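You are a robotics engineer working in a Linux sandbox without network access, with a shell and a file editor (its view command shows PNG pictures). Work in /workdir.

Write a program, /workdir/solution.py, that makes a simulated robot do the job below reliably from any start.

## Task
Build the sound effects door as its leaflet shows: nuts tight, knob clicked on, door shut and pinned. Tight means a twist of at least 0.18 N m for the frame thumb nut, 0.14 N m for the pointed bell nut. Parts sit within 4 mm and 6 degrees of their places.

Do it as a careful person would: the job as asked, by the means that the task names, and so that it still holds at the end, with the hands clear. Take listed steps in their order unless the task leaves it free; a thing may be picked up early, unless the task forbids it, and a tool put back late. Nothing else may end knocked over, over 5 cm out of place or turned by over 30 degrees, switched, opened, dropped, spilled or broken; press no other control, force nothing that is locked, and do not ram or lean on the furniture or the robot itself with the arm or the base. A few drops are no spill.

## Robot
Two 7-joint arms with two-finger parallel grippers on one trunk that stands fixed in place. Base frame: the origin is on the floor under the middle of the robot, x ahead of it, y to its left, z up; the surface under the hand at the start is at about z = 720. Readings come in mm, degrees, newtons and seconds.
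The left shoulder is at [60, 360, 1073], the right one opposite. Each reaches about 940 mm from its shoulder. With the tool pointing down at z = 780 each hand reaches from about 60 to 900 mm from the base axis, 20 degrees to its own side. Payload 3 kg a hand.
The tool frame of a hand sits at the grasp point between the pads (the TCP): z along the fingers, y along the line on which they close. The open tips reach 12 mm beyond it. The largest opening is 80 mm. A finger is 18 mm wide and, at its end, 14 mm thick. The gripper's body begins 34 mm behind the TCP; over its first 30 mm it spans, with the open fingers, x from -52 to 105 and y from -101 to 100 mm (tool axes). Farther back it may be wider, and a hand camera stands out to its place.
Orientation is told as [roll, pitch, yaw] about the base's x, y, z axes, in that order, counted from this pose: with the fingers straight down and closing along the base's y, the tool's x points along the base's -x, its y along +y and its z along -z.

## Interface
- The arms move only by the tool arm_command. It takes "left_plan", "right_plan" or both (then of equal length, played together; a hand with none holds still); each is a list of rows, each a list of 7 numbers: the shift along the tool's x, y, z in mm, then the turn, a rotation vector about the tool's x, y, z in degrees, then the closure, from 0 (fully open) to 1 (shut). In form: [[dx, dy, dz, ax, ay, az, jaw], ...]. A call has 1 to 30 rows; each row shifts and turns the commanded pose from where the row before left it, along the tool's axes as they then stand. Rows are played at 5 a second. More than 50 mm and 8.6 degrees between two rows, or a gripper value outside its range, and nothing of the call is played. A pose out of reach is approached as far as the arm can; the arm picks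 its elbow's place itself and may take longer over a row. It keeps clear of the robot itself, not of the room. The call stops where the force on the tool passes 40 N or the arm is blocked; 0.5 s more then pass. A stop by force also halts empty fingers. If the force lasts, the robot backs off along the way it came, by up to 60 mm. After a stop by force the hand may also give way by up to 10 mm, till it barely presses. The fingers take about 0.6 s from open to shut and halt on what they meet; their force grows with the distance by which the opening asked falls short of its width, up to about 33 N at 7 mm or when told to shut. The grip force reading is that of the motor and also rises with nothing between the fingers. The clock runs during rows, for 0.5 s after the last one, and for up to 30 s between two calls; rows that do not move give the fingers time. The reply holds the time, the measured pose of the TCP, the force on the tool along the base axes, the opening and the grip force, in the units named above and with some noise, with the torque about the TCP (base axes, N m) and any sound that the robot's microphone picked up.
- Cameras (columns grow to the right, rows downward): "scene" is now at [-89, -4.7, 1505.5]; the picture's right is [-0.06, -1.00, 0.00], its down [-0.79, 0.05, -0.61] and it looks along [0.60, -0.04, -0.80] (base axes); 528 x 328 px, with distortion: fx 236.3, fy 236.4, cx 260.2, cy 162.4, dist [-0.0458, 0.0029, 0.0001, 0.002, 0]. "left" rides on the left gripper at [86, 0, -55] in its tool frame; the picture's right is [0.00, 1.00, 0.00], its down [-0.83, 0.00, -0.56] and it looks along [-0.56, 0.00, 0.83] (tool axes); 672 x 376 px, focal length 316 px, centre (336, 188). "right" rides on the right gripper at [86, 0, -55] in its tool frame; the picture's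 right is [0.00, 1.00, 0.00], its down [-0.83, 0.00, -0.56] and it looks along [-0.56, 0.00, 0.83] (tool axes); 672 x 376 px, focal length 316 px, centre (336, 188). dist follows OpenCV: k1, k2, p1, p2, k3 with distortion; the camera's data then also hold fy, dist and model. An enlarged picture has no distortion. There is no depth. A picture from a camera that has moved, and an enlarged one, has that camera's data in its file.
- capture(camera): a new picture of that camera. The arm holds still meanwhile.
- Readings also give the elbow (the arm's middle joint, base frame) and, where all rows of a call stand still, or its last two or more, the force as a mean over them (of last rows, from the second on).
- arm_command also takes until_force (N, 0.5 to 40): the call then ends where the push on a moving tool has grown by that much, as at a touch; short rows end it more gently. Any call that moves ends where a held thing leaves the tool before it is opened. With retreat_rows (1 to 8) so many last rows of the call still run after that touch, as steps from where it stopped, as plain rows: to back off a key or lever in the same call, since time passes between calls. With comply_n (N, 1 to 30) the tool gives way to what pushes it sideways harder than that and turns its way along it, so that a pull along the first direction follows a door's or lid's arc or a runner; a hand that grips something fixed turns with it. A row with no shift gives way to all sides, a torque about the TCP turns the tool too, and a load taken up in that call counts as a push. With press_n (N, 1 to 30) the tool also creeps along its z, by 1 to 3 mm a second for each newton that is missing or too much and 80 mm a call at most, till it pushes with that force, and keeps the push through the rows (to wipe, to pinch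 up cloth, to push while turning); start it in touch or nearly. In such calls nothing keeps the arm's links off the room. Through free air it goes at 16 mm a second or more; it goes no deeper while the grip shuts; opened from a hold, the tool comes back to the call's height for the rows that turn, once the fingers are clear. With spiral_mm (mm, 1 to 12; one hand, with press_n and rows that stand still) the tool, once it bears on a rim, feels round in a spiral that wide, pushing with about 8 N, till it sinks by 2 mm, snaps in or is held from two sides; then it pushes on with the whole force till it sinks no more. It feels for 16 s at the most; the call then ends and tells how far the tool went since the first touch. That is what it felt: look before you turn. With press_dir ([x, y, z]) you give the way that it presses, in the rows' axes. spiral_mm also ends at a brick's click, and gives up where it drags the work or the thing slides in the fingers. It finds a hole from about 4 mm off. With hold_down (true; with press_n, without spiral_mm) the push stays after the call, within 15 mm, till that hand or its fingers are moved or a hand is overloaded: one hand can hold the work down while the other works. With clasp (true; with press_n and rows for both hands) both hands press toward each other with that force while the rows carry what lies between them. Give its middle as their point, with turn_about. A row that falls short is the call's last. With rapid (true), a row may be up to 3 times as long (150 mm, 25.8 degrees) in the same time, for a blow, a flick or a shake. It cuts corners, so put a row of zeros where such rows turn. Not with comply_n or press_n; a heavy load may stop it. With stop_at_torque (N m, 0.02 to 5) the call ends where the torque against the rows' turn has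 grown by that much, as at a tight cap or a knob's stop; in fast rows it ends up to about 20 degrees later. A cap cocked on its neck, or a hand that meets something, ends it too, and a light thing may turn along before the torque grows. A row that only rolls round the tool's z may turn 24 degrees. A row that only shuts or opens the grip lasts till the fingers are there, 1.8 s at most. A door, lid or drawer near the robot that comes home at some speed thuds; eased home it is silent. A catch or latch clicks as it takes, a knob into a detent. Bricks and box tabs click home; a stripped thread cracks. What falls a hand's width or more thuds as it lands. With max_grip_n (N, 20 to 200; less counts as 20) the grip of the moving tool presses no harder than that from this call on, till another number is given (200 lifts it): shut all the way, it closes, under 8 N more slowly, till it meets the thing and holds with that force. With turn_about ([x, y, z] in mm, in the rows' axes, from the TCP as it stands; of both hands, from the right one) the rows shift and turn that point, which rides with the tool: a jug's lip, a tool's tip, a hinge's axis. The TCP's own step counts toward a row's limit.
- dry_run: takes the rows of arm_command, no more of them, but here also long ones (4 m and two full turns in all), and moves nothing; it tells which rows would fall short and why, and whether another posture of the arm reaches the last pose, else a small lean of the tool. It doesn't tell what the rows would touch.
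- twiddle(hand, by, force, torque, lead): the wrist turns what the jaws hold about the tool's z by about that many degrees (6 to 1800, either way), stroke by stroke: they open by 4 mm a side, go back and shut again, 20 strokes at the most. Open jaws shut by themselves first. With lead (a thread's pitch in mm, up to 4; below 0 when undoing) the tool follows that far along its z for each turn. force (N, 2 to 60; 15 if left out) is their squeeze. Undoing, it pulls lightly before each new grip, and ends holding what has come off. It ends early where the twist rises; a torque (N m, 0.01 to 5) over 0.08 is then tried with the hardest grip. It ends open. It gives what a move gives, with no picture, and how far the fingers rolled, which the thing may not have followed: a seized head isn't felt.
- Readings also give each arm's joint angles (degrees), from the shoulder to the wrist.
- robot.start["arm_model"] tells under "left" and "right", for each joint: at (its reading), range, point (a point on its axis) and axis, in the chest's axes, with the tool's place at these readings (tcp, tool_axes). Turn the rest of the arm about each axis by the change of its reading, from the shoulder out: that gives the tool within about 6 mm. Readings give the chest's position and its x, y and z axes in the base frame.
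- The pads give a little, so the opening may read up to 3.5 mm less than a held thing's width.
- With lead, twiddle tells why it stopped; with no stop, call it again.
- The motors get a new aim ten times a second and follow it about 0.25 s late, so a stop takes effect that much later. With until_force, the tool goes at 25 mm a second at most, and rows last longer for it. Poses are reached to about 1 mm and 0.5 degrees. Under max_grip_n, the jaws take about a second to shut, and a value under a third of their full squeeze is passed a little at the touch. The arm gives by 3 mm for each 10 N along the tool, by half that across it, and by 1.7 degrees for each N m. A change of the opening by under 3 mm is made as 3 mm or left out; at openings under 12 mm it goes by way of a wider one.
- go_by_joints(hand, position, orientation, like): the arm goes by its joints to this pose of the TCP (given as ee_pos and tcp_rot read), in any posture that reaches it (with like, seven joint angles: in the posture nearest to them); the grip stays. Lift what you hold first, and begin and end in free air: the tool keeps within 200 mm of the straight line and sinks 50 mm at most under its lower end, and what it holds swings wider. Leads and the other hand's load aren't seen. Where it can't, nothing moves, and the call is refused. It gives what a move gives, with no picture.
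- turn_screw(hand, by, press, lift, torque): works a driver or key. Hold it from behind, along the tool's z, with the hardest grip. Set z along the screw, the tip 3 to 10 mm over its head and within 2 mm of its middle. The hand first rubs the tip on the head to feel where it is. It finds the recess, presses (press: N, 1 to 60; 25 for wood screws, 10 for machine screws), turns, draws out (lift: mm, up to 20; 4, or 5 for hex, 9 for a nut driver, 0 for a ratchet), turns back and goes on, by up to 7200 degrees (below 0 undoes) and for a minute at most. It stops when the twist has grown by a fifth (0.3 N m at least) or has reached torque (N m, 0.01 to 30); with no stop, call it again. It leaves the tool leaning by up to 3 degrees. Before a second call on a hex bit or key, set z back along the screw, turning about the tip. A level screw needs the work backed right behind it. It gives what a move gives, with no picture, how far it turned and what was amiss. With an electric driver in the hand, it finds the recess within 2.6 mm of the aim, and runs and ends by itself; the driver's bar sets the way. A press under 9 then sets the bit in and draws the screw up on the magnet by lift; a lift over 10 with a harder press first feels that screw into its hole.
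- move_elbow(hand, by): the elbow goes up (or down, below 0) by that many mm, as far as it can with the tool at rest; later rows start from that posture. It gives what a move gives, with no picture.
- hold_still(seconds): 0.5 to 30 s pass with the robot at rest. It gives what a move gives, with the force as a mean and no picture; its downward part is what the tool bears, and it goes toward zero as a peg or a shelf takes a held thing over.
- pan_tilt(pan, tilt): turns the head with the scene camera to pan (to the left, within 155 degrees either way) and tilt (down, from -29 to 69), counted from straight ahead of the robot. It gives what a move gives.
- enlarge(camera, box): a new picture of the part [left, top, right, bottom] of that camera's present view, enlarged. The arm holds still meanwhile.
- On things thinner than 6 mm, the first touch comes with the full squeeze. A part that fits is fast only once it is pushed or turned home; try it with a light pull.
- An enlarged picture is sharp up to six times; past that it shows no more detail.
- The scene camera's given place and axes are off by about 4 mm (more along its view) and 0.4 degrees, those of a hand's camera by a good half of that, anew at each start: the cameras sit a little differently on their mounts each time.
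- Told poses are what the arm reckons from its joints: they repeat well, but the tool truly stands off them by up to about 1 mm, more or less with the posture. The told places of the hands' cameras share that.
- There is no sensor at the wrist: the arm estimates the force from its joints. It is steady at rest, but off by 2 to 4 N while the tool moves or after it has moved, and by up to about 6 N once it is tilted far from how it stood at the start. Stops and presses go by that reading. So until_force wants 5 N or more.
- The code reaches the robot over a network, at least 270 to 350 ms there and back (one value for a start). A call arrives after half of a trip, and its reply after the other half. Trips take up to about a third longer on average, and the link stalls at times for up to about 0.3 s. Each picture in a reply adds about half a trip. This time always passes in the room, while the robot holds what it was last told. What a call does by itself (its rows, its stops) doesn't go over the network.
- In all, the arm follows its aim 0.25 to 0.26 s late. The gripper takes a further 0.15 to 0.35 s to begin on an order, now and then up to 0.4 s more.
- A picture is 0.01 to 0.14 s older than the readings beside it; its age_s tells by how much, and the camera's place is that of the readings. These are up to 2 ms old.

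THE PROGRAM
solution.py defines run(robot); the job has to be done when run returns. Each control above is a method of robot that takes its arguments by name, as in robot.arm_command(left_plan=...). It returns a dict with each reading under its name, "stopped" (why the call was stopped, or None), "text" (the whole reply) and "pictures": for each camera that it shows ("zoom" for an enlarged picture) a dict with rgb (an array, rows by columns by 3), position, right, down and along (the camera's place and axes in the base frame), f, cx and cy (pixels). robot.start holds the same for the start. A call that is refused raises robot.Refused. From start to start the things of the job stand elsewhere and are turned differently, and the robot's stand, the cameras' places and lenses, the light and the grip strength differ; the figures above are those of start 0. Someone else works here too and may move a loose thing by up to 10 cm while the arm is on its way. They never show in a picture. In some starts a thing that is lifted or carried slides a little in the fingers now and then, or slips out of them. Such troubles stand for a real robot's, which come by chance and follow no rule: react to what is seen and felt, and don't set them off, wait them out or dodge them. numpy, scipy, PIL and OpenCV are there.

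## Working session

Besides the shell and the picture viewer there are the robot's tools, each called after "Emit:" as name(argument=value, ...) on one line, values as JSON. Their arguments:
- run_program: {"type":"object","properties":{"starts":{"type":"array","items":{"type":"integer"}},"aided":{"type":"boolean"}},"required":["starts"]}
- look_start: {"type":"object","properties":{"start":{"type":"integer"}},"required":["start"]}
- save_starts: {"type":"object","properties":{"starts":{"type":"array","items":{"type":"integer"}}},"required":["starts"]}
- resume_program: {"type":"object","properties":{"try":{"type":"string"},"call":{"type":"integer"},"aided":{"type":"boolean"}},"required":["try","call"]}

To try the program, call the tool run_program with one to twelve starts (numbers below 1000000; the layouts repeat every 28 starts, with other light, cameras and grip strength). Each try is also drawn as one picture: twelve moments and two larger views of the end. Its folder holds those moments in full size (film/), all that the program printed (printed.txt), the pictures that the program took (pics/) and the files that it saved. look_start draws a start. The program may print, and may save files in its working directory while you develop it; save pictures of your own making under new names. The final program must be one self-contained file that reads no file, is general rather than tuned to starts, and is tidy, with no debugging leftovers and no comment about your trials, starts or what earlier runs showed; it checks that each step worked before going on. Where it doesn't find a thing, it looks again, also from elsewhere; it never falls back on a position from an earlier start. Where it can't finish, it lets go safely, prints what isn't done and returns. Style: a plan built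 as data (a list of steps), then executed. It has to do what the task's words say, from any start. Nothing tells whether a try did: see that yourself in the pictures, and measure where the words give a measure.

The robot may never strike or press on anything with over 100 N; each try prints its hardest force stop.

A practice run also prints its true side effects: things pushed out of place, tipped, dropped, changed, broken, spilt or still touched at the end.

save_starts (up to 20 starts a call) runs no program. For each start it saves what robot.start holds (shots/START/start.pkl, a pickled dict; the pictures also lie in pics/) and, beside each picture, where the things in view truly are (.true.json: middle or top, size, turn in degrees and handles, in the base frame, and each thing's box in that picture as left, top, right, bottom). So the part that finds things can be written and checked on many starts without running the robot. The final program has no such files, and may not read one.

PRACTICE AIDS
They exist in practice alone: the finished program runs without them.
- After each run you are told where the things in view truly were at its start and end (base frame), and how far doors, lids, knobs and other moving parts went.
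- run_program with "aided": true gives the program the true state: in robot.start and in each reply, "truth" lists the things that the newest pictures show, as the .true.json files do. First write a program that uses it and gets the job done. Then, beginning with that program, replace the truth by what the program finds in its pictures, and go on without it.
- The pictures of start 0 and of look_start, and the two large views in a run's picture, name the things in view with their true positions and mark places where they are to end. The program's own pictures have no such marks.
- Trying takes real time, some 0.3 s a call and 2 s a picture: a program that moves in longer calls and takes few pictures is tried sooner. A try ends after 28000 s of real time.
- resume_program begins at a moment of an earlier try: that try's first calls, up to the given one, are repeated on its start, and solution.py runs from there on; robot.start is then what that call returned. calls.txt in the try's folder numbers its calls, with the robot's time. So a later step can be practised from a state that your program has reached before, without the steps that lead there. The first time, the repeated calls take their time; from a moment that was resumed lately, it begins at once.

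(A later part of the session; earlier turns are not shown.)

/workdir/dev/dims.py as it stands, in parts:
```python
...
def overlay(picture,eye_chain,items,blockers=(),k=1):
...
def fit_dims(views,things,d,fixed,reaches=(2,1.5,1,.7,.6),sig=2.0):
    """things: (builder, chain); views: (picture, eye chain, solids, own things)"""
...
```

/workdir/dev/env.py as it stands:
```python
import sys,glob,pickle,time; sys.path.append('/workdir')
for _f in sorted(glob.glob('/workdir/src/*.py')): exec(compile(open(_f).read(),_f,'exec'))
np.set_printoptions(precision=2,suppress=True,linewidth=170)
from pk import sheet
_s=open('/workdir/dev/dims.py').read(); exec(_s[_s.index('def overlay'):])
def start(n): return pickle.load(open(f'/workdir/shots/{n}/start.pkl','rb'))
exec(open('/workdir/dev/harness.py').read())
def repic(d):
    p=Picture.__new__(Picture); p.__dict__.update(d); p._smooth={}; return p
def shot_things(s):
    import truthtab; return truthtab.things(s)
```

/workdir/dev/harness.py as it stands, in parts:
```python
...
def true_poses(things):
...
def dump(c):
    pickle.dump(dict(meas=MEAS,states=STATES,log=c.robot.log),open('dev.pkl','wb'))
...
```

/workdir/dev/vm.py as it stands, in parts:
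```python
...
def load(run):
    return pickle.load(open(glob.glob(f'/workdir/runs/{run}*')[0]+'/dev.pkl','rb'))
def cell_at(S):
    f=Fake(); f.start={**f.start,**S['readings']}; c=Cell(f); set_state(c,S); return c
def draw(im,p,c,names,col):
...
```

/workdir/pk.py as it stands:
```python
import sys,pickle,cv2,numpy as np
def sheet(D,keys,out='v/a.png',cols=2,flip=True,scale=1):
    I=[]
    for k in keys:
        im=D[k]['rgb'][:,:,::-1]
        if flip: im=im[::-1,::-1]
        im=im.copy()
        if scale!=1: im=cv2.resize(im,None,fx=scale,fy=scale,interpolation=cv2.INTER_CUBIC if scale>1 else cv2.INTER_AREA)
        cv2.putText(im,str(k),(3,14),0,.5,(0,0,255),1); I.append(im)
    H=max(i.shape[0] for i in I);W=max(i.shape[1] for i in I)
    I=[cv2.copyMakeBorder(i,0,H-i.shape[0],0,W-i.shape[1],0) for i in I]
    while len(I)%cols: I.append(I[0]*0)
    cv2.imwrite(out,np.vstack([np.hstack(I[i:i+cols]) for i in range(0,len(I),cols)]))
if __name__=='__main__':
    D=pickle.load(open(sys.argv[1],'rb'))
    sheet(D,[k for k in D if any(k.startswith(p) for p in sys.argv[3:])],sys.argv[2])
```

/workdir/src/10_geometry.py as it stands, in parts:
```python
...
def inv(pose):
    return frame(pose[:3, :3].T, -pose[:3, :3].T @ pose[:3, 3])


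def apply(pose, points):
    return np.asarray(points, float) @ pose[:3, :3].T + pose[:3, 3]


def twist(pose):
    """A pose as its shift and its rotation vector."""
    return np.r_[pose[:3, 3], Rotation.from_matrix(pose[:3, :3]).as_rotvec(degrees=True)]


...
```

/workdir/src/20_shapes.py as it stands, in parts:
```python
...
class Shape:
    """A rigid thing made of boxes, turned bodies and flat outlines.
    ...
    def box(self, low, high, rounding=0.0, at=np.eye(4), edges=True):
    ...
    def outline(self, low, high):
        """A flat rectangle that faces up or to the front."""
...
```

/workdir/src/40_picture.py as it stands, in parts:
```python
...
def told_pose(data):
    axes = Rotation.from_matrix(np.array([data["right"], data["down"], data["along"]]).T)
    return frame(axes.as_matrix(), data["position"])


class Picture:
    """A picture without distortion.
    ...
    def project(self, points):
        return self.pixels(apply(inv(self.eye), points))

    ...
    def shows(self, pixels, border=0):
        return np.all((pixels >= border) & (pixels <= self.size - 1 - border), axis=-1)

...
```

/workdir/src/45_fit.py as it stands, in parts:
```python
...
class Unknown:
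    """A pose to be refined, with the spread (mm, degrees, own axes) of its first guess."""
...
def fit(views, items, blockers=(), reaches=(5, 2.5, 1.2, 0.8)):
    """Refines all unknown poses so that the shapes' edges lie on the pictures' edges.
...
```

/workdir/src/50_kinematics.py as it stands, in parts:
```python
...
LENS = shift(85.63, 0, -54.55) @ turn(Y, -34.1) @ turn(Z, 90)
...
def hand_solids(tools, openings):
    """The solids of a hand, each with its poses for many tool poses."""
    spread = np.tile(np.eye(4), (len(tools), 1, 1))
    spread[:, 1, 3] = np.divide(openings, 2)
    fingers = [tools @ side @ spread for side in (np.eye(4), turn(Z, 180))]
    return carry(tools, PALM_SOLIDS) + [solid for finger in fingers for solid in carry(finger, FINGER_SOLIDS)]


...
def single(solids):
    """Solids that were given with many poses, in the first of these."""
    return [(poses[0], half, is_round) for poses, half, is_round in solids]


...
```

Emit:
resume_program(try="012_start13", call=35, aided=true)

```text
start 13: the program ran to its end; ended at 123 s after 21 calls; force stops 0; side effects: fx hinge post is still touched; picture: runs/013_start13/film.png
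truly, at the start (base frame, mm): door plinth middle [605.0, 102.0, 740.0], turned -156.0 degrees; hinge post middle [698.0, 257.0, 741.0], turned -133.0 degrees; latch post middle [385.0, -38.0, 745.0], turned -137.0 degrees; small door middle [561.0, -169.0, 806.0], turned -131.0 degrees; lintel middle [464.0, -19.0, 746.0], turned -49.0 degrees; bell dome middle [851.0, 95.0, 729.0], turned -31.0 degrees; locking pin middle [808.0, 289.0, 727.0], turned 5.0 degrees; china door knob middle [684.0, -56.0, 733.0], turned -3.0 degrees; frame thumb nut middle [414.0, 120.0, 727.0], turned 23.0 degrees; frame thumb nut middle [494.0, 219.0, 727.0], turned 130.0 degrees; pointed bell nut middle [723.0, -14.0, 731.0], turned 11.0 degrees; slotted door rest middle [571.0, -175.0, 732.0], turned -131.0 degrees; pin block middle [788.0, 46.0, 735.0], turned -135.0 degrees; door leaflet middle [880.0, -157.0, 853.0], turned -148.0 degrees
truly, at the end (base frame, mm): door plinth middle [605.0, 102.0, 740.0], turned -156.0 degrees; hinge post middle [670.0, 128.0, 874.0], turned -155.0 degrees; latch post middle [385.0, -38.0, 745.0], turned -137.0 degrees; small door middle [561.0, -169.0, 806.0], turned -131.0 degrees; lintel middle [464.0, -19.0, 746.0], turned -49.0 degrees; bell dome middle [590.0, -50.0, 729.0], turned -95.0 degrees; locking pin middle [808.0, 289.0, 727.0], turned 5.0 degrees; china door knob middle [684.0, -56.0, 733.0], turned -3.0 degrees; frame thumb nut middle [414.0, 120.0, 727.0], turned 23.0 degrees; frame thumb nut middle [494.0, 219.0, 727.0], turned 130.0 degrees; pointed bell nut middle [723.0, -14.0, 731.0], turned 11.0 degrees; pin block middle [788.0, 46.0, 735.0], turned -135.0 degrees; door leaflet middle [880.0, -157.0, 853.0],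 turned -148.0 degrees; slotted door rest middle [571.0, -175.0, 732.0], turned -131.0 degrees; yellow jumper lead middle [1056.0, 186.0, 723.0]
== hinge post call 35 t=76 cpu=1
  fetch hinge post l90@151 0.6
  [39] m0 l1 hinge post 0.94 
  [44] m1 l1 hinge post* 0.97 [0.4 0.0 0.2 -0.2 0.8 0.0] 
  [49] m2 l2 hinge post* 0.96 [-0.1 -0.0 0.0 0.7 -0.2 -0.0] | plinth 0.80 [0.2 -1.9 -0.3 0.0 -0.0 0.8] 
  [54] m3 l3 hinge post* 0.92 [0.0 -0.0 0.1 0.9 0.1 -0.0] | plinth 0.82 [-0.2 0.6 -0.1 0.1 0.0 -0.2] 
  [56] arm_command left F=[4.8, 0.4, -3.9] z=943.4 stopped=stopped in row 5 (left hand): the force on the tool changed by as much as was asked; the commanded pose now lies on the row's line, as far along as the tool got
Traceback (most recent call last):
  File "solution.py", line 1690, in again
    try: return f(c,st)
                ~^^^^^^
  File "solution.py", line 1497, in fit_part
    step.drive(fitting)
    ~~~~~~~~~~^^^^^^^^^
  File "solution.py", line 1467, in lower
    raise Trouble(f"the {self.part.name} does not go in")
<run_path>.Trouble: the hinge post does not go in

== fail call 56 t=123 cpu=2
```

```bash
cd /workdir && python3 dev/vm.py 013 2 3; cat > dev/lg.py <<'E'
import pickle,glob,sys
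d=pickle.load(open(glob.glob(f'/workdir/runs/{sys.argv[1]}*')[0]+'/dev.pkl','rb'))
lo,hi=int(sys.argv[2]),int(sys.argv[3]) if len(sys.argv)>3 else 10**6
for n,c,kw,r in d['log']:
    if lo<=n<=hi and c not in('capture','enlarge'):
        for h in 'left','right':
            if h+'_plan' in kw or kw.get('hand')==h:
                print(n,c[:7],h[0],len(kw.get(h+'_plan',[])),r.get('clock'),*[r.get(h+'_'+k) for k in('ee_pos','tcp_rot','grip_width','grip_force','ft_force','ft_torque')],{k:v for k,v in kw.items() if not k.endswith('plan') and k not in('hand','like','position','orientation')} or '')
E
python3 dev/lg.py 013 44
```

```text
45 arm_com l 30 104.5 [672.1, 124.6, 986.2] [-27.3, -89.8, -39.3] 28.1 32.0 [6.1, 0.0, -6.3] [-0.59, -0.38, -0.37] 
46 arm_com r 30 111.5 [739.1, 11.4, 935.4] [0.1, -43.8, 119.9] 80.0 0.0 [-1.8, -0.5, 2.2] [-0.04, -0.12, -0.25] 
47 arm_com r 6 113.6 [736.1, 11.1, 832.1] [0.2, -43.8, 119.8] 80.0 0.1 [-1.6, -0.6, 2.9] [0.12, -0.44, -0.03] 
50 arm_com l 1 116.0 [669.9, 126.6, 986.9] [-178.1, -89.4, 113.4] 28.1 31.6 [6.7, 0.5, -4.6] [-0.53, -0.37, -0.45] 
51 arm_com l 5 117.8 [669.8, 128.1, 951.9] [176.9, -89.4, 117.9] 28.1 32.1 [5.6, 1.1, -5.4] [-0.49, -0.36, -0.41] 
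55 arm_com l 3 121.1 [670.6, 125.8, 946.1] [-135.8, -89.4, 71.3] 28.1 32.0 [7.2, 2.0, -4.6] [-0.34, -0.37, -0.53] 
56 arm_com l 19 123.0 [671.2, 125.9, 943.4] [-131.6, -89.4, 67.1] 28.1 32.3 [4.8, 0.4, -3.9] [-0.34, -0.28, -0.31] {'until_force': 12}
```

View /workdir/v/a.png

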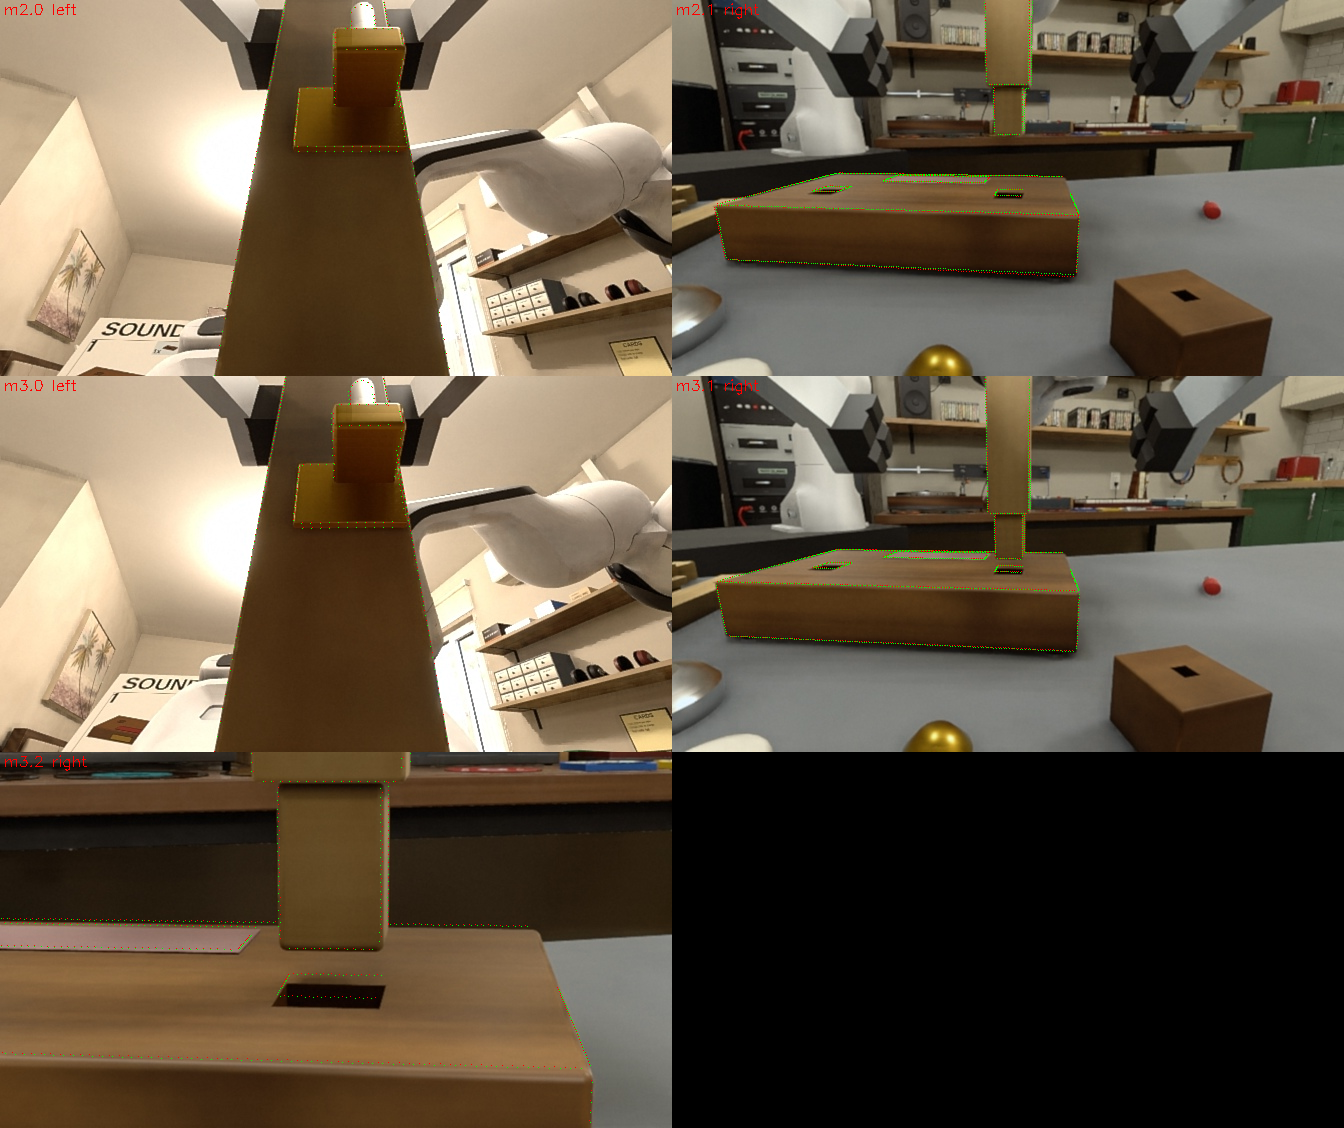

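```bash
cd /workdir && ls runs/012_start13/pics | head -50; cat > /tmp/t.py <<'E'
exec(open('/workdir/dev/vm.py').read().split("if __name__")[0])
import json
D=load('012'); c=cell_at(D['states']['move dome'])
I={}
for f in sorted(glob.glob('runs/012_start13/pics/*.png'))[:40]:
    j=json.load(open(f[:-4]+'.json'))
    if ('left' in f or 'right' in f) and len(I)<4 and not f.split('/')[-1].startswith('000'):
        side='left' if 'left' in f else 'right'
        print(f,j.keys()); d=dict(j); d['rgb']=cv2.imread(f)[:,:,::-1].copy()
        break
E
python3 /tmp/t.py; cat runs/012_start13/calls.txt | cut -c1-100 | head -20
```

```text
000_left.json
000_left.png
000_right.json
000_right.png
000_scene.json
000_scene.png
004_right.json
004_right.png
006_right.json
006_right.png
008_zoom.json
008_zoom.png
009_zoom.json
009_zoom.png
014_left.json
014_left.png
016_left.json
016_left.png
017_zoom.json
017_zoom.png
018_zoom.json
018_zoom.png
026_left.json
026_left.png
028_zoom.json
028_zoom.png
034_left.json
034_left.png
035_zoom.json
035_zoom.png
038_left.json
038_left.png
039_zoom.json
039_zoom.png
045_left.json
045_left.png
046_zoom.json
046_zoom.png
055_right.json
055_right.png
056_zoom.json
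056_zoom.png
062_right.json
062_right.png
063_zoom.json
063_zoom.png
runs/012_start13/pics/004_right.png dict_keys(['position', 'right', 'down', 'along', 'f', 'cx', 'cy', 'age_s'])
1 3.9 s arm_command
2 7.1 s arm_command
3 7.4 s capture
4 12.0 s arm_command
5 12.4 s capture
6 12.9 s enlarge
7 13.5 s enlarge
8 20.8 s arm_command
9 26.0 s arm_command
10 26.4 s capture
11 30.0 s arm_command
12 30.3 s capture
13 30.8 s enlarge
14 31.4 s enlarge
15 39.0 s arm_command
16 46.0 s arm_command
17 49.0 s arm_command
18 50.9 s go_by_joints
19 51.3 s capture
20 51.8 s enlarge
```

```bash
cd /workdir && cat > /tmp/t.py <<'E'
exec(open('/workdir/dev/vm.py').read().split("if __name__")[0])
import json
D=load('012'); c=cell_at(D['states']['move dome'])
I={}
for n in ['004_right','006_right','014_left','016_left']:
    f='runs/012_start13/pics/'+n
    d=json.load(open(f+'.json')); d['rgb']=cv2.imread(f+'.png')[:,:,::-1].copy()
    a=c.arms[0 if 'left' in n else 1]
    p=Picture(d,a.side,told_pose(d)@inv(LENS),a.lens,[])
    im=p.rgb.copy(); draw(im,p,c,['plinth'],(0,255,0)); I[n]=dict(rgb=im)
sheet(I,list(I),'v/a.png',2,True,1.4)
E
python3 /tmp/t.py
```

```text
(no output)
```

View /workdir/v/a.png

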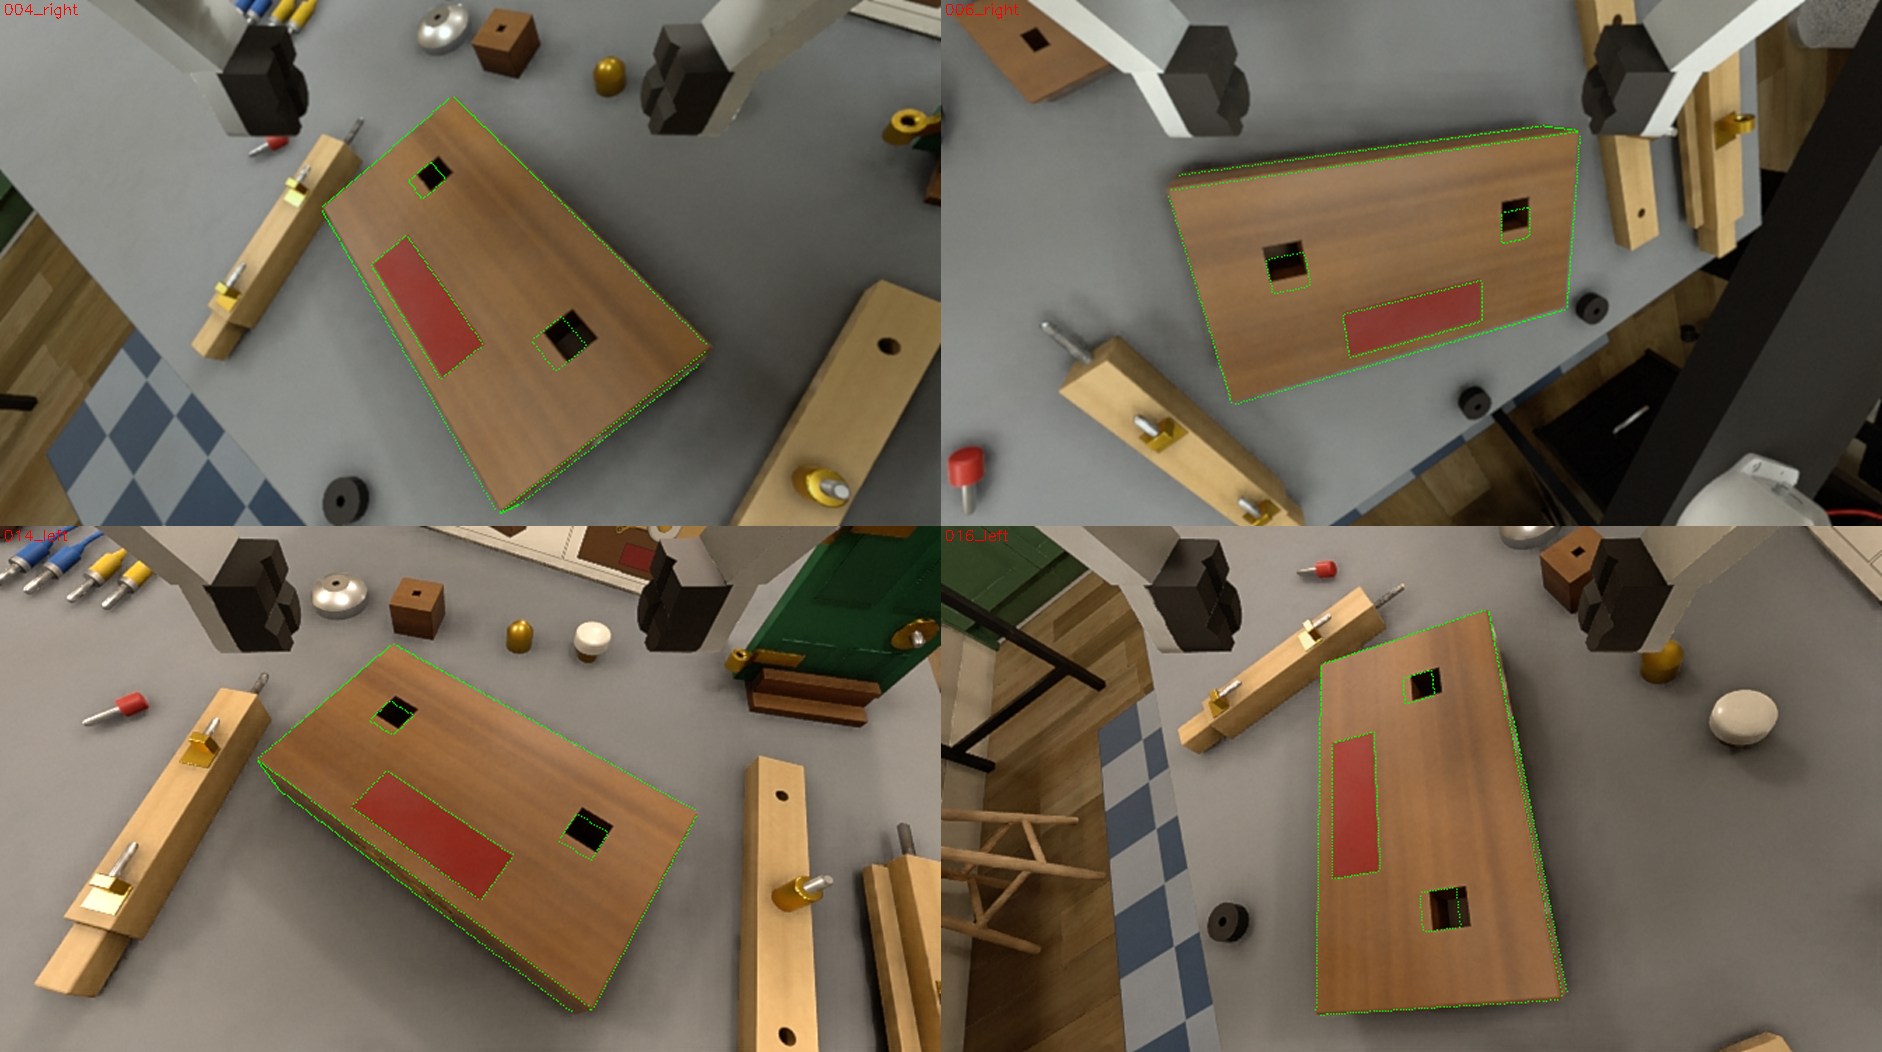

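```bash
cd /workdir && cat dev/m5.py; sed -n 1,78p dev/model0.py; ls runs/007_start0 runs/008_start0 runs/005_start0; python3 - <<'E'
import pickle
import sys; sys.path.append('/workdir')
D=pickle.load(open('/workdir/runs/007_start0/survey.pkl','rb')); print(type(D), list(D)[:80])
E
```

```text
exec(open('/workdir/dev/env.py').read()); exec(open('/workdir/dev/model0.py').read())
T=true_poses(shot_things(0))
D=pickle.load(open('/workdir/runs/007_start0/survey.pkl','rb')); D0=pickle.load(open('/workdir/runs/005_start0/survey0.pkl','rb'))
flat=(2,2,.05,.02,.02,1); ly=(2,.05,2,.02,1,.02); rnd=(2,2,.05,.02,.02,.01)
B={'plinth':(plinth,flat),'hinge post':(hinge,ly),'latch post':(latch,ly),'lintel':(lintel,flat),'door':(door,(3,3,.05,1,.02,1)),'door rest':(rest,flat),'first nut':(nut,rnd),'second nut':(nut,rnd),'bell nut':(bnut,rnd),'dome':(dome,rnd),'knob':(knob,rnd),'pin':(pin,(2,.3,2,2,2,.01)),'pin block':(block,flat)}
U={n:Unknown(T[n],B[n][1]) for n in B}
LENS=frame(np.array([[0,1,0],[-np.cos(np.radians(34.1)),0,-np.sin(np.radians(34.1))],[-np.sin(np.radians(34.1)),0,np.cos(np.radians(34.1))]]).T,(85.63,0,-54.55))
print(twist(LENS))
mount={h:Unknown(np.eye(4),(3,3,3,.3,.3,.3)) for h in('left','right')}
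base={h:Unknown(np.eye(4),(1,1,1,.001,.001,.001)) for h in('left','right')}
views={};wob={}
pics={k:repic(d['pic']) for k,d in D.items()}; pics.update({k:Picture(p,'right' if k[:2] in('lp','li') else 'left') for k,p in D0.items() if k not in('nut','nut_z0')})
for k,P in pics.items():
    st=k.split('_z')[0]; h=P.camera
    wob.setdefault(st,Unknown(np.eye(4),(.4,.4,.4,.03,.03,.03)))
    tool=[base[h],P.told@inv(LENS),wob[st]]
    views[k]=(P,tool+[LENS,mount[h]],[(P.told@inv(LENS)@a,b+4,c) for a,b,c in finger_solids(80)] if not(k[-3:] in('_z0','_z1') and k[-6:-4]=='pl') else [],[(fingers,tool)] if k[-3:] in('_z0','_z1') and k[-6:-4]=='pl' else [])
its=lambda:[(B[n][0](DIM),[U[n]]) for n in U]
print(np.array(fit([v[:3]+([],) for k,v in views.items() if '_z' not in k],its(),reaches=(8,5,3,2))))
vs=[v if not v[3] else v for v in views.values()]
DIM=fit_dims(vs,[(B[n][0],[U[n]]) for n in U],DIM,fixed=('px','py','dh','lx','rb'),reaches=(3,3,2,1.5,1,.7))
print(np.array(fit([v[:3]+([(f(DIM),c) for f,c in v[3]],) for v in vs],its(),reaches=(.7,))))
for h in mount: print(h,twist(mount[h].pose),mount[h].error,twist(base[h].pose))
for k in wob: print(f'{k:9}',views[k][0].told[:3,:3]@inv(LENS)[:3,:3]@twist(wob[k].pose)[:3],twist(wob[k].pose)[3:])
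for n in U: print(n,twist(inv(T[n])@U[n].pose))
pickle.dump(DIM,open('/tmp/fit2.pkl','wb'))
ks=[k for k in views if k.startswith(('pin','knob_lo','bnut_lo','nut_lo','dome_lo')) and '_z' in k]
sheet({k:overlay(views[k][0],views[k][1],its()+[(f(DIM),c) for f,c in views[k][3]]) for k in ks},ks)
DIM=dict(px=115.,py=62.5,sx=68.5,sy=10.5,sw=10.3,matx=45.,mat0=-52.,mat1=-22.,
 tw=10.,tl=32.,bw=14.,bl=165.,stud=195.,sr=3.,rb=1.0,
 hp0=6.5,hp1=22.5,hpx0=-7.,hpx1=13.,hpt=1.,hx=6.,hy=-22.,hbw=5.5,hb0=16.5,hb1=23.5,hby=-27.5,pr=2.5,p0=44.,hd=95.,p1=133.,
 lp0=75.,lp1=97.,lpx0=-12.,lpx1=8.,ex=-4.,ey=-28.,er=8.,eh=4.5,e0=89.,e1=98.,stx=-23.,sty=5.,st0=2.5,st1=162.5,
 lx=98.,lw=14.,lh=16.,lhr=3.8,plr=7.,plh=38.,lst=53.,
 dw=53.5,dh=157.,dt=5.,kx=-63.,ky=-13.,kr=6.5,kh=4.,k0=20.,k1=31.,dex=66.,dey=-19.,der=8.,deh=4.8,de0=95.,de1=102.,rx=31.,rz=59.,rr=11.,rt=2.,spl=-19.,spr=3.,
 s0=20.,s1=31.,sxe=-19.5,hs0=93.,hs1=105.,hsx=27.)
def plinth(d):
    s=Shape().box((-d['px'],-d['py'],-38),(d['px'],d['py'],0),1.0)
    for x in(-d['sx'],d['sx']): s.outline((x-d['sw'],d['sy']-d['sw'],0),(x+d['sw'],d['sy']+d['sw'],0))
    s.outline((-d['matx'],d['mat0'],0.5),(d['matx'],d['mat1'],0.5))
    return s
def post(d):
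    s=Shape().box((-d['bw'],-d['bw'],0),(d['bw'],d['bw'],d['bl']),d['rb']).box((-d['tw'],-d['tw'],-d['tl']),(d['tw'],d['tw'],1),d['rb'])
    return s.lathe([(d['sr'],d['bl']),(d['sr'],d['stud']-1.5),(d['sr']-1.2,d['stud'])])
def hinge(d):
    s=post(d)
    for dz,top in((0,d['p0']),(d['hd'],d['p1'])):
        s.box((d['hpx0'],-14-d['hpt'],d['hp0']+dz),(d['hpx1'],-14,d['hp1']+dz))
        s.box((d['hx']-d['hbw'],d['hby'],d['hb0']+dz),(d['hx']+d['hbw'],-14,d['hb1']+dz),0.5)
        s.lathe([(d['pr'],d['hb1']+dz),(d['pr'],top-2),(d['pr']-1.2,top)],shift(d['hx'],d['hy'],0))
    return s
def latch(d):
    s=post(d).box((d['stx'],d['sty'],d['st0']),(-13,14,d['st1']),0.5).box((d['lpx0'],-15,d['lp0']),(d['lpx1'],-14,d['lp1']))
    at=shift(d['ex'],d['ey'],0)
    return s.lathe([(d['er'],d['e0']),(d['er'],d['e1'])],at).ring(d['eh'],d['e1'],at=at).ring(d['eh'],d['e0'],(0,-1),(0,-1),at)
def lintel(d):
    s=Shape().box((-d['lx'],-d['lw'],0),(d['lx'],d['lw'],d['lh']))
    for x in(-d['sx'],d['sx']): s.ring(d['lhr'],d['lh'],at=shift(x,0,0))
    return s.lathe([(d['plr'],d['lh']),(d['plr'],d['plh']-1),(d['plr']-1,d['plh'])]).lathe([(3,d['plh']),(3,d['lst']-1.5),(2,d['lst'])]).ring(2,d['lst'])
def door(d):
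    s=Shape().box((-d['dw'],-d['dt'],0),(d['dw'],d['dt'],d['dh']),0.7)
    at=shift(d['kx'],d['ky'],0)
    for dz in(0,d['hd']):
        s.lathe([(d['kr'],d['k0']+dz),(d['kr'],d['k1']+dz)],at).ring(d['kh'],d['k1']+dz,at=at)
        s.box((-50,-6.5,d['s0']+dz),(d['sxe'],-5,d['s1']+dz))
    at=shift(d['dex'],d['dey'],0)
    s.lathe([(d['der'],d['de0']),(d['der'],d['de1'])],at).ring(d['deh'],d['de1'],at=at)
    s.box((d['hsx'],-6.5,d['hs0']),(52,-5,d['hs1']))
    at=shift(d['rx'],0,d['rz'])@turn(X,90)
    s.lathe([(d['rr'],5),(d['rr'],5+d['rt'])],at).lathe([(d['spr'],7),(d['spr'],-d['spl']-1),(d['spr']-1,-d['spl'])],at)
    return s
DIM.update(pickle.load(open('/tmp/fit1.pkl','rb')))
DIM.update(sty=0.,sty1=8.,pl0=-38.,ry=7.,ry1=17.,rh=24.,rb0=8.,pt=7.3,
 nb=9.,nz=3.,nr=12.7,nh=15.,nhr=3.2, br=11.,bz=14.,br1=8.5,bz1=19.,br2=4.,bz2=22.3, mr=25.,mz=8.,mr1=21.5,mz1=12.5,mr2=17.,mz2=16.,mr3=12.,mz3=18.,mh=3.5,
 qs=7.5,qz=12.,qr0=10.,qz1=15.,qr=13.5,qz2=23.,qr2=12.,qz3=26.,qr3=9.,qz4=27., ir=3.,ir0=1.8,iz=26.,ih=7.,iz1=40.,ir1=5.5,iz2=42.,bs=3.5,
 f1=-5.5,f2=-5.5,f3=9.5,f3b=9.5,f4=14.5,f4b=14.5,f5=12.,f6=14.5,f6b=26.,f7=7.7,f7b=19.)
def latch(d):
    s=post(d).box((d['stx'],d['sty'],d['st0']),(-13,d['sty1'],d['st1']),0.7).box((d['lpx0'],-15,d['lp0']),(d['lpx1'],-14,d['lp1']))
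    at=shift(d['ex'],d['ey'],0)
    return s.lathe([(d['er'],d['e0']),(d['er'],d['e1'])],at).ring(d['eh'],d['e1'],at=at).ring(d['eh'],d['e0'],(0,-1),(0,-1),at)
def door(d):
    s=Shape().box((-d['dw'],-d['dt'],0),(d['dw'],d['dt'],d['dh']),0.7)
    at=shift(d['kx'],d['ky'],0)
    for dz in(0,d['hd']):
        s.lathe([(d['kr'],d['k0']+dz),(d['kr'],d['k1']+dz)],at).ring(d['kh'],d['k1']+dz,at=at)
        s.box((-50,-d['pt'],d['s0']+dz),(d['sxe'],-5,d['s1']+dz))
    at=shift(d['dex'],d['dey'],0)
    s.lathe([(d['der'],d['de0']),(d['der'],d['de1'])],at).ring(d['deh'],d['de1'],at=at)
    s.box((d['hsx'],-d['pt'],d['hs0']),(52,-5,d['hs1']))
    at=shift(d['rx'],0,d['rz'])@turn(X,90)
    s.lathe([(d['rr'],5),(d['rr'],5+d['rt'])],at).lathe([(d['spr'],7),(d['spr'],-d['spl']-1),(d['spr']-1,-d['spl'])],at)
    return s
def rest(d): return Shape().box((-40,-30,0),(40,30,d['rb0']),.7).box((-40,-d['ry1'],7),(40,-d['ry'],d['rh']),.7).box((-40,d['ry'],7),(40,d['ry1'],d['rh']),.7)
def nut(d): return Shape().lathe([(d['nb'],0),(d['nb'],d['nz'])]).lathe([(d['nr'],d['nz']),(d['nr'],d['nh'])]).ring(d['nhr'],d['nh'])
def bnut(d): return Shape().lathe([(d['br'],0),(d['br'],d['bz']),(d['br1'],d['bz1']),(d['br2'],d['bz2']),(.5,23)])
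def dome(d): return Shape().lathe([(d['mr'],0),(d['mr'],d['mz']),(d['mr1'],d['mz1']),(d['mr2'],d['mz2']),(d['mr3'],d['mz3'])]).ring(d['mr3'],d['mz3']).ring(d['mh'],d['mz3'])
def knob(d): return Shape().lathe([(d['qs'],0),(d['qs'],d['qz'])]).lathe([(d['qr0'],d['qz']),(d['qr'],d['qz1']),(d['qr'],d['qz2']),(d['qr2'],d['qz3']),(d['qr3'],d['qz4'])])
def pin(d): return Shape().lathe([(d['ir0'],0),(d['ir'],4),(d['ir'],d['iz'])]).lathe([(d['ih'],d['iz']),(d['ih'],d['iz1']),(d['ir1'],d['iz2'])])
def block(d): return Shape().box((-18,-18,0),(18,18,30),1.).outline((-d['bs'],-d['bs'],30),(d['bs'],d['bs'],30))
def fingers(d):
    s=Shape(); n=unit([1,0,-1.])
    for m in(1,-1):
        P=lambda x,y,z:np.array([x,m*(40+y),z])
        for a,b in [((-8.75,1.5,d['f1']),(-8.75,7,d['f1'])),((8.75,1.5,d['f2']),(8.75,8,d['f2'])),((8.75,d['f3'],-5),(8.75,d['f3b'],9)),((8.75,d['f4'],-5),(8.75,d['f4b'],9)),
                    ((6.5,2,d['f5']),(6.5,13,d['f5'])),((8.75,d['f6'],-6),(10.5,d['f6b'],-21)),((-8.75,d['f7'],-6),(-10.5,d['f7b'],-21))]:
            s.line(P(*a),P(*b),n,n)
    return s
runs/005_start0:
calls.txt
film
film.png
pics
printed.txt
solution.py
survey0.pkl

runs/007_start0:
calls.txt
film
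film.png
pics
printed.txt
solution.py
survey.pkl

runs/008_start0:
calls.txt
film
film.png
pics
printed.txt
solution.py
<class 'dict'> ['leftpl0', 'leftpl0_z0', 'leftpl0_z1', 'leftpl1', 'leftpl1_z0', 'leftpl1_z1', 'leftpl2', 'leftpl3', 'leftpl4', 'leftpl5', 'leftpl6', 'leftpl7', 'nut_lo', 'nut_lo_z0', 'dome_lo', 'dome_lo_z0', 'hp_lo', 'hp_lo_z0', 'hp_lo_z1', 'leaf', 'door_l', 'door_l_z0', 'door_l_z1', 'door_l_z2', 'rightpl0', 'rightpl0_z0', 'rightpl0_z1', 'rightpl1', 'rightpl1_z0', 'rightpl1_z1', 'rightpl2', 'rightpl3', 'rightpl4', 'rightpl5', 'rightpl6', 'rightpl7', 'pin_hi', 'pin_hi_z0', 'door_r', 'door_r_z0', 'door_r_z1', 'door_r_z2', 'door_b', 'door_b_z0', 'lp_in', 'lp_in_z0', 'lp_in_z1', 'li_lo', 'li_lo_z0']
```

```bash
cd /workdir && cat > /tmp/t.py <<'E'
exec(open('/workdir/dev/vm.py').read().split("if __name__")[0])
I={}
bare=Shape().box((-115, -62.5, -38), (115, 62.5, 0), 1.0).outline((-45.2, -52.1, 0.5), (45.2, -21.9, 0.5))
for n in range(28):
    S=start(n); T=true_poses(shot_things(n))['plinth']; best=None
    for side in 'left','right':
        d=S['pictures'][side]; p=Picture(d,side,told_pose(d),np.eye(4),[])
        vis=p.shows(p.project(apply(T,[(-70,10,0),(70,10,0),(0,-60,0),(0,60,0),(-115,0,0),(115,0,0)]))).sum()
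        if best is None or vis>best[0]: best=(vis,p)
    p=best[1]; u=Unknown(T,(5,5,5,.5,.5,2))
    sh=fit([(p,[p.eye],[],[])],[(bare,[u])],reaches=(8,5,3,2,1.5))
    xs,ys=np.meshgrid(np.arange(-120,120,.75),np.arange(68,-68,-.75))
    uv=p.project(apply(u.pose,np.stack([xs,ys,0*xs],-1))).astype(np.float32)
    im=cv2.remap(p.rgb,uv,None,cv2.INTER_CUBIC)
    for x in(-70,70):
        a=((x-10+120)/.75,(68-20.2)/.75); b=((x+10+120)/.75,(68-.2)/.75)
        cv2.rectangle(im,tuple(np.round(a).astype(int)),tuple(np.round(b).astype(int)),(0,255,0),1)
    I[f'{n} {sh[0]:.2f}']=dict(rgb=im)
sheet(I,list(I),'v/a.png',5,False,1)
E
python3 /tmp/t.py
```

```text
(no output)
```

View /workdir/v/a.png

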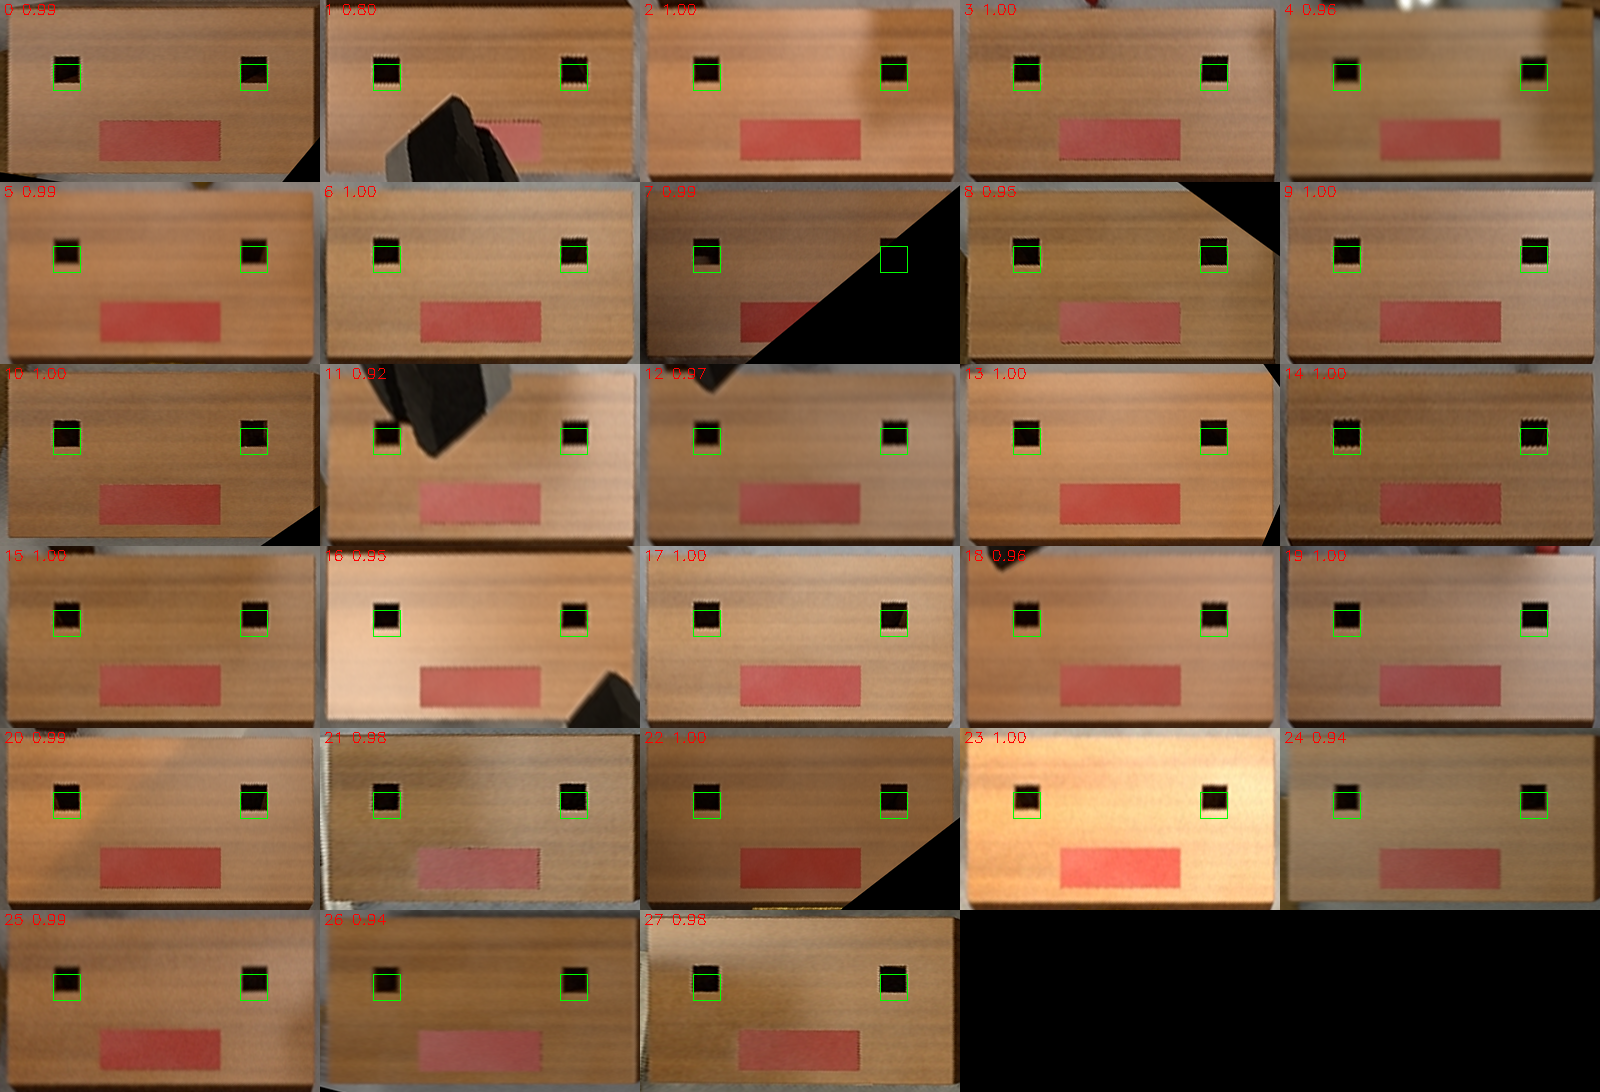

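```bash
cd /workdir && ls /tmp/fit*.pkl; cp /tmp/fit1.pkl /tmp/fit2.pkl dev/ 2>/dev/null; head -8 dev/dims.py | cut -c1-200; cat > dev/m6.py <<'E'
exec(open('/workdir/dev/env.py').read()); exec(open('/workdir/dev/model0.py').read())
DIM.update(pickle.load(open('/workdir/dev/fit2.pkl','rb'))); DIM['sy']=16.
T=true_poses(shot_things(0))
D=pickle.load(open('/workdir/runs/007_start0/survey.pkl','rb')); D0=pickle.load(open('/workdir/runs/005_start0/survey0.pkl','rb'))
flat=(2,2,.05,.02,.02,1); ly=(2,.05,2,.02,1,.02); rnd=(2,2,.05,.02,.02,.01)
B={'plinth':(plinth,(2,2,1,.02,.02,1)),'hinge post':(hinge,ly),'latch post':(latch,ly),'lintel':(lintel,flat),'door':(door,(3,3,.05,1,.02,1)),'door rest':(rest,flat),'first nut':(nut,rnd),'second nut':(nut,rnd),'bell nut':(bnut,rnd),'dome':(dome,rnd),'knob':(knob,rnd),'pin':(pin,(2,.3,2,2,2,.01)),'pin block':(block,flat)}
U={n:Unknown(T[n],B[n][1]) for n in B}
mount={h:Unknown(np.eye(4),(3,3,3,.3,.3,.3)) for h in('left','right')}
base={h:Unknown(np.eye(4),(1,1,1,.001,.001,.001)) for h in('left','right')}
views={};wob={}
pics={k:repic(d['pic']) for k,d in D.items()}
for k,p in D0.items():
    if k not in('nut','nut_z0'): pics[k]=Picture(p,'right' if k[:2] in('lp','li') else 'left',told_pose(p),np.eye(4),[]); pics[k].told=told_pose(p)
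for k,P in pics.items():
    st=k.split('_z')[0]; h=P.camera
    wob.setdefault(st,Unknown(np.eye(4),(.4,.4,.4,.03,.03,.03)))
    tool=[base[h],P.told@inv(LENS),wob[st]]
    fz=k[-3:] in('_z0','_z1') and k[-6:-4]=='pl'
    views[k]=(P,tool+[LENS,mount[h]],[(a,b+4,c) for a,b,c in single(hand_solids((P.told@inv(LENS))[None],80))[-6:]] if not fz else [],[(fingers,tool)] if fz else [])
its=lambda:[(B[n][0](DIM),[U[n]]) for n in U]
print(np.array(fit([v[:3]+([],) for k,v in views.items() if '_z' not in k],its(),reaches=(8,5,3,2))))
vs=list(views.values())
DIM=fit_dims(vs,[(B[n][0],[U[n]]) for n in U],DIM,fixed=('px','py','dh','lx','rb'),reaches=(3,2,1.5,1,.7))
print(np.array(fit([v[:3]+([(f(DIM),c) for f,c in v[3]],) for v in vs],its(),reaches=(.7,))))
for h in mount: print(h,twist(mount[h].pose),mount[h].error,twist(base[h].pose))
for n in U: print(n,twist(inv(T[n])@U[n].pose))
pickle.dump(DIM,open('/workdir/dev/fit3.pkl','wb'))
O={k:overlay(views[k][0],views[k][1],its()+[(f(DIM),c) for f,c in views[k][3]]) for k in views}
pickle.dump(O,open('/tmp/O.pkl','wb')); print(list(O))
E
time python3 dev/m6.py
```

```text
/tmp/fit1.pkl
/tmp/fit2.pkl
import sys,pickle; sys.path.append("/workdir")
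exec(open('/workdir/src/00_head.py').read()+open('/workdir/src/10_geometry.py').read()+open('/workdir/src/20_shapes.py').read()+open('/workdir/src/40_picture.py').read())
np.set_printoptions(precision=2,suppress=True,linewidth=170)
D=pickle.load(open('/workdir/runs/005_start0/survey0.pkl','rb'))
def ray(k,u,v,ox=0,oy=0):
    """u,v in the flipped picture as shown"""
    p=Picture(D[k],''); u=671-(u-ox); v=375-(v-oy)
    return p.told[:3,3], p.told[:3,:3]@np.r_[(np.array([u,v])-p.centre)/p.f,1]
[0.96 0.95 0.95 0.98 0.91 0.96 0.97 0.95 0.96 0.91 0.98 0.9  0.99]
sx=70.19  sy=16.21  sw=9.93  matx=45.18  mat0=-52.13  mat1=-21.92  tw=9.92  tl=32.09  bw=14.06  bl=165.29  stud=195.32  sr=2.90  hp0=6.80  hp1=22.92  hpx0=-7.00  hpx1=12.90  hpt=1.34  hx=6.02  hy=-22.54  hbw=5.81  hb0=17.04  hb1=23.76  hby=-27.40  pr=2.51  p0=43.99  hd=94.34  p1=133.32  lp0=74.29  lp1=96.11  lpx0=-12.98  lpx1=6.81  ex=-3.97  ey=-27.91  er=7.73  eh=4.70  e0=88.08  e1=96.18  stx=-23.12  sty=-0.82  st0=3.80  st1=161.40  lw=13.99  lh=17.73  lhr=3.78  plr=6.79  plh=39.37  lst=52.99  dw=52.64  dt=5.97  kx=-63.29  ky=-14.56  kr=6.20  kh=3.40  k0=20.14  k1=31.09  dex=66.38  dey=-19.95  der=7.80  deh=4.61  de0=94.49  de1=101.50  rx=30.80  rz=58.16  rr=11.02  rt=2.84  spl=-17.13  spr=2.76  s0=20.94  s1=31.78  sxe=-19.20  hs0=91.99  hs1=103.47  hsx=26.74  sty1=6.97  pl0=-38.00(±2.0)  ry=6.85  ry1=16.60  rh=23.63  rb0=7.18  pt=8.01  nb=7.73  nz=4.15  nr=12.96  nh=15.05  nhr=3.05  br=10.71  bz=14.18  br1=6.71(±0.2)  bz1=20.46(±0.2)  br2=0.87  bz2=23.61  mr=25.07  mz=9.19  mr1=21.08  mz1=14.82  mr2=14.27(±0.5)  mz2=15.18(±0.5)  mr3=11.93  mz3=18.51  mh=3.08  qs=7.92  qz=12.00(±2.0)  qr0=10.00(±2.0)  qz1=13.71  qr=13.44  qz2=22.36(±0.2)  qr2=13.08  qz3=23.52  qr3=8.05(±0.5)  qz4=26.50(±0.2)  ir=2.75  ir0=1.38  iz=26.11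  ih=6.63  iz1=40.59  ir1=5.24  iz2=42.08  bs=3.30  f1=-5.66  f2=-5.52  f3=9.78  f3b=9.79  f4=14.70  f4b=14.59  f5=11.58  f6=16.10  f6b=24.31(±0.3)  f7=8.01  f7b=16.87(±0.6)
[0.94 0.95 0.95 0.98 0.92 0.94 0.97 0.96 0.94 0.89 0.94 0.92 0.99]
left [-1.36  2.91 -2.38 -0.07 -0.03 -0.03] [0.05 0.05 0.08 0.01 0.01 0.01] [ 0.29  0.06  0.79  0.   -0.    0.  ]
right [ 0.83  0.69  0.08  0.17 -0.12  0.13] [0.05 0.05 0.07 0.01 0.01 0.01] [ 0.65 -1.06  0.76  0.   -0.   -0.  ]
plinth [-0.26 -0.22 -0.09 -0.03  0.   -0.29]
hinge post [-0.96 -0.01 -0.87 -0.04  0.51  0.02]
latch post [ 0.09 -0.09 -1.03 -0.01  0.45 -0.  ]
lintel [-0.15 -0.09  0.12 -0.02  0.04 -0.35]
door [ 0.5  -0.72 -0.02 -0.09 -0.03  0.32]
door rest [ 0.86 -0.18  0.12  0.01 -0.    0.37]
first nut [-0.49  0.47  0.01 -0.   -0.   -0.  ]
second nut [ 0.09  0.43 -0.01  0.   -0.   -0.  ]
bell nut [-0.61 -0.41 -0.01 -0.    0.    0.  ]
dome [-0.54  0.48 -0.1   0.    0.   -0.  ]
knob [ 0.21 -0.37 -0.07  0.   -0.    0.  ]
pin [-0.56  0.1  -0.   -0.02  0.33  0.  ]
pin block [-0.07 -0.14 -0.14  0.    0.    0.04]
['leftpl0', 'leftpl0_z0', 'leftpl0_z1', 'leftpl1', 'leftpl1_z0', 'leftpl1_z1', 'leftpl2', 'leftpl3', 'leftpl4', 'leftpl5', 'leftpl6', 'leftpl7', 'nut_lo', 'nut_lo_z0', 'dome_lo', 'dome_lo_z0', 'hp_lo', 'hp_lo_z0', 'hp_lo_z1', 'leaf', 'door_l', 'door_l_z0', 'door_l_z1', 'door_l_z2', 'rightpl0', 'rightpl0_z0', 'rightpl0_z1', 'rightpl1', 'rightpl1_z0', 'rightpl1_z1', 'rightpl2', 'rightpl3', 'rightpl4', 'rightpl5', 'rightpl6', 'rightpl7', 'pin_hi', 'pin_hi_z0', 'door_r', 'door_r_z0', 'door_r_z1', 'door_r_z2', 'door_b', 'door_b_z0', 'lp_in', 'lp_in_z0', 'lp_in_z1', 'li_lo', 'li_lo_z0', 'hp_top', 'hp_top_z0', 'hp_top_z1', 'hp_top_z2', 'hp_side', 'hp_side_z0', 'hp_side_z1', 'hp_side_z2', 'pl_top', 'pl_top_z0', 'pl_top_z1', 'pl_obl',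 'pl_obl_z0', 'pl_obl_z1', 'bnut', 'bnut_z0', 'dome', 'dome_z0', 'knob', 'knob_z0', 'pin', 'pin_z0', 'block', 'block_z0', 'door_f', 'door_f_z0', 'door_f_z1', 'door_f_z2', 'door_t', 'door_t_z0', 'door_t_z1', 'lp_top', 'lp_top_z0', 'lp_top_z1', 'lp_top_z2', 'lp_side', 'lp_side_z0', 'lp_side_z1', 'lp_side_z2', 'lp_end', 'lp_end_z0', 'lp_end_z1', 'li_top', 'li_top_z0', 'li_top_z1', 'li_top_z2', 'li_side', 'li_side_z0']
real	2m4.337s
user	2m56.369s
sys	0m3.408s
```

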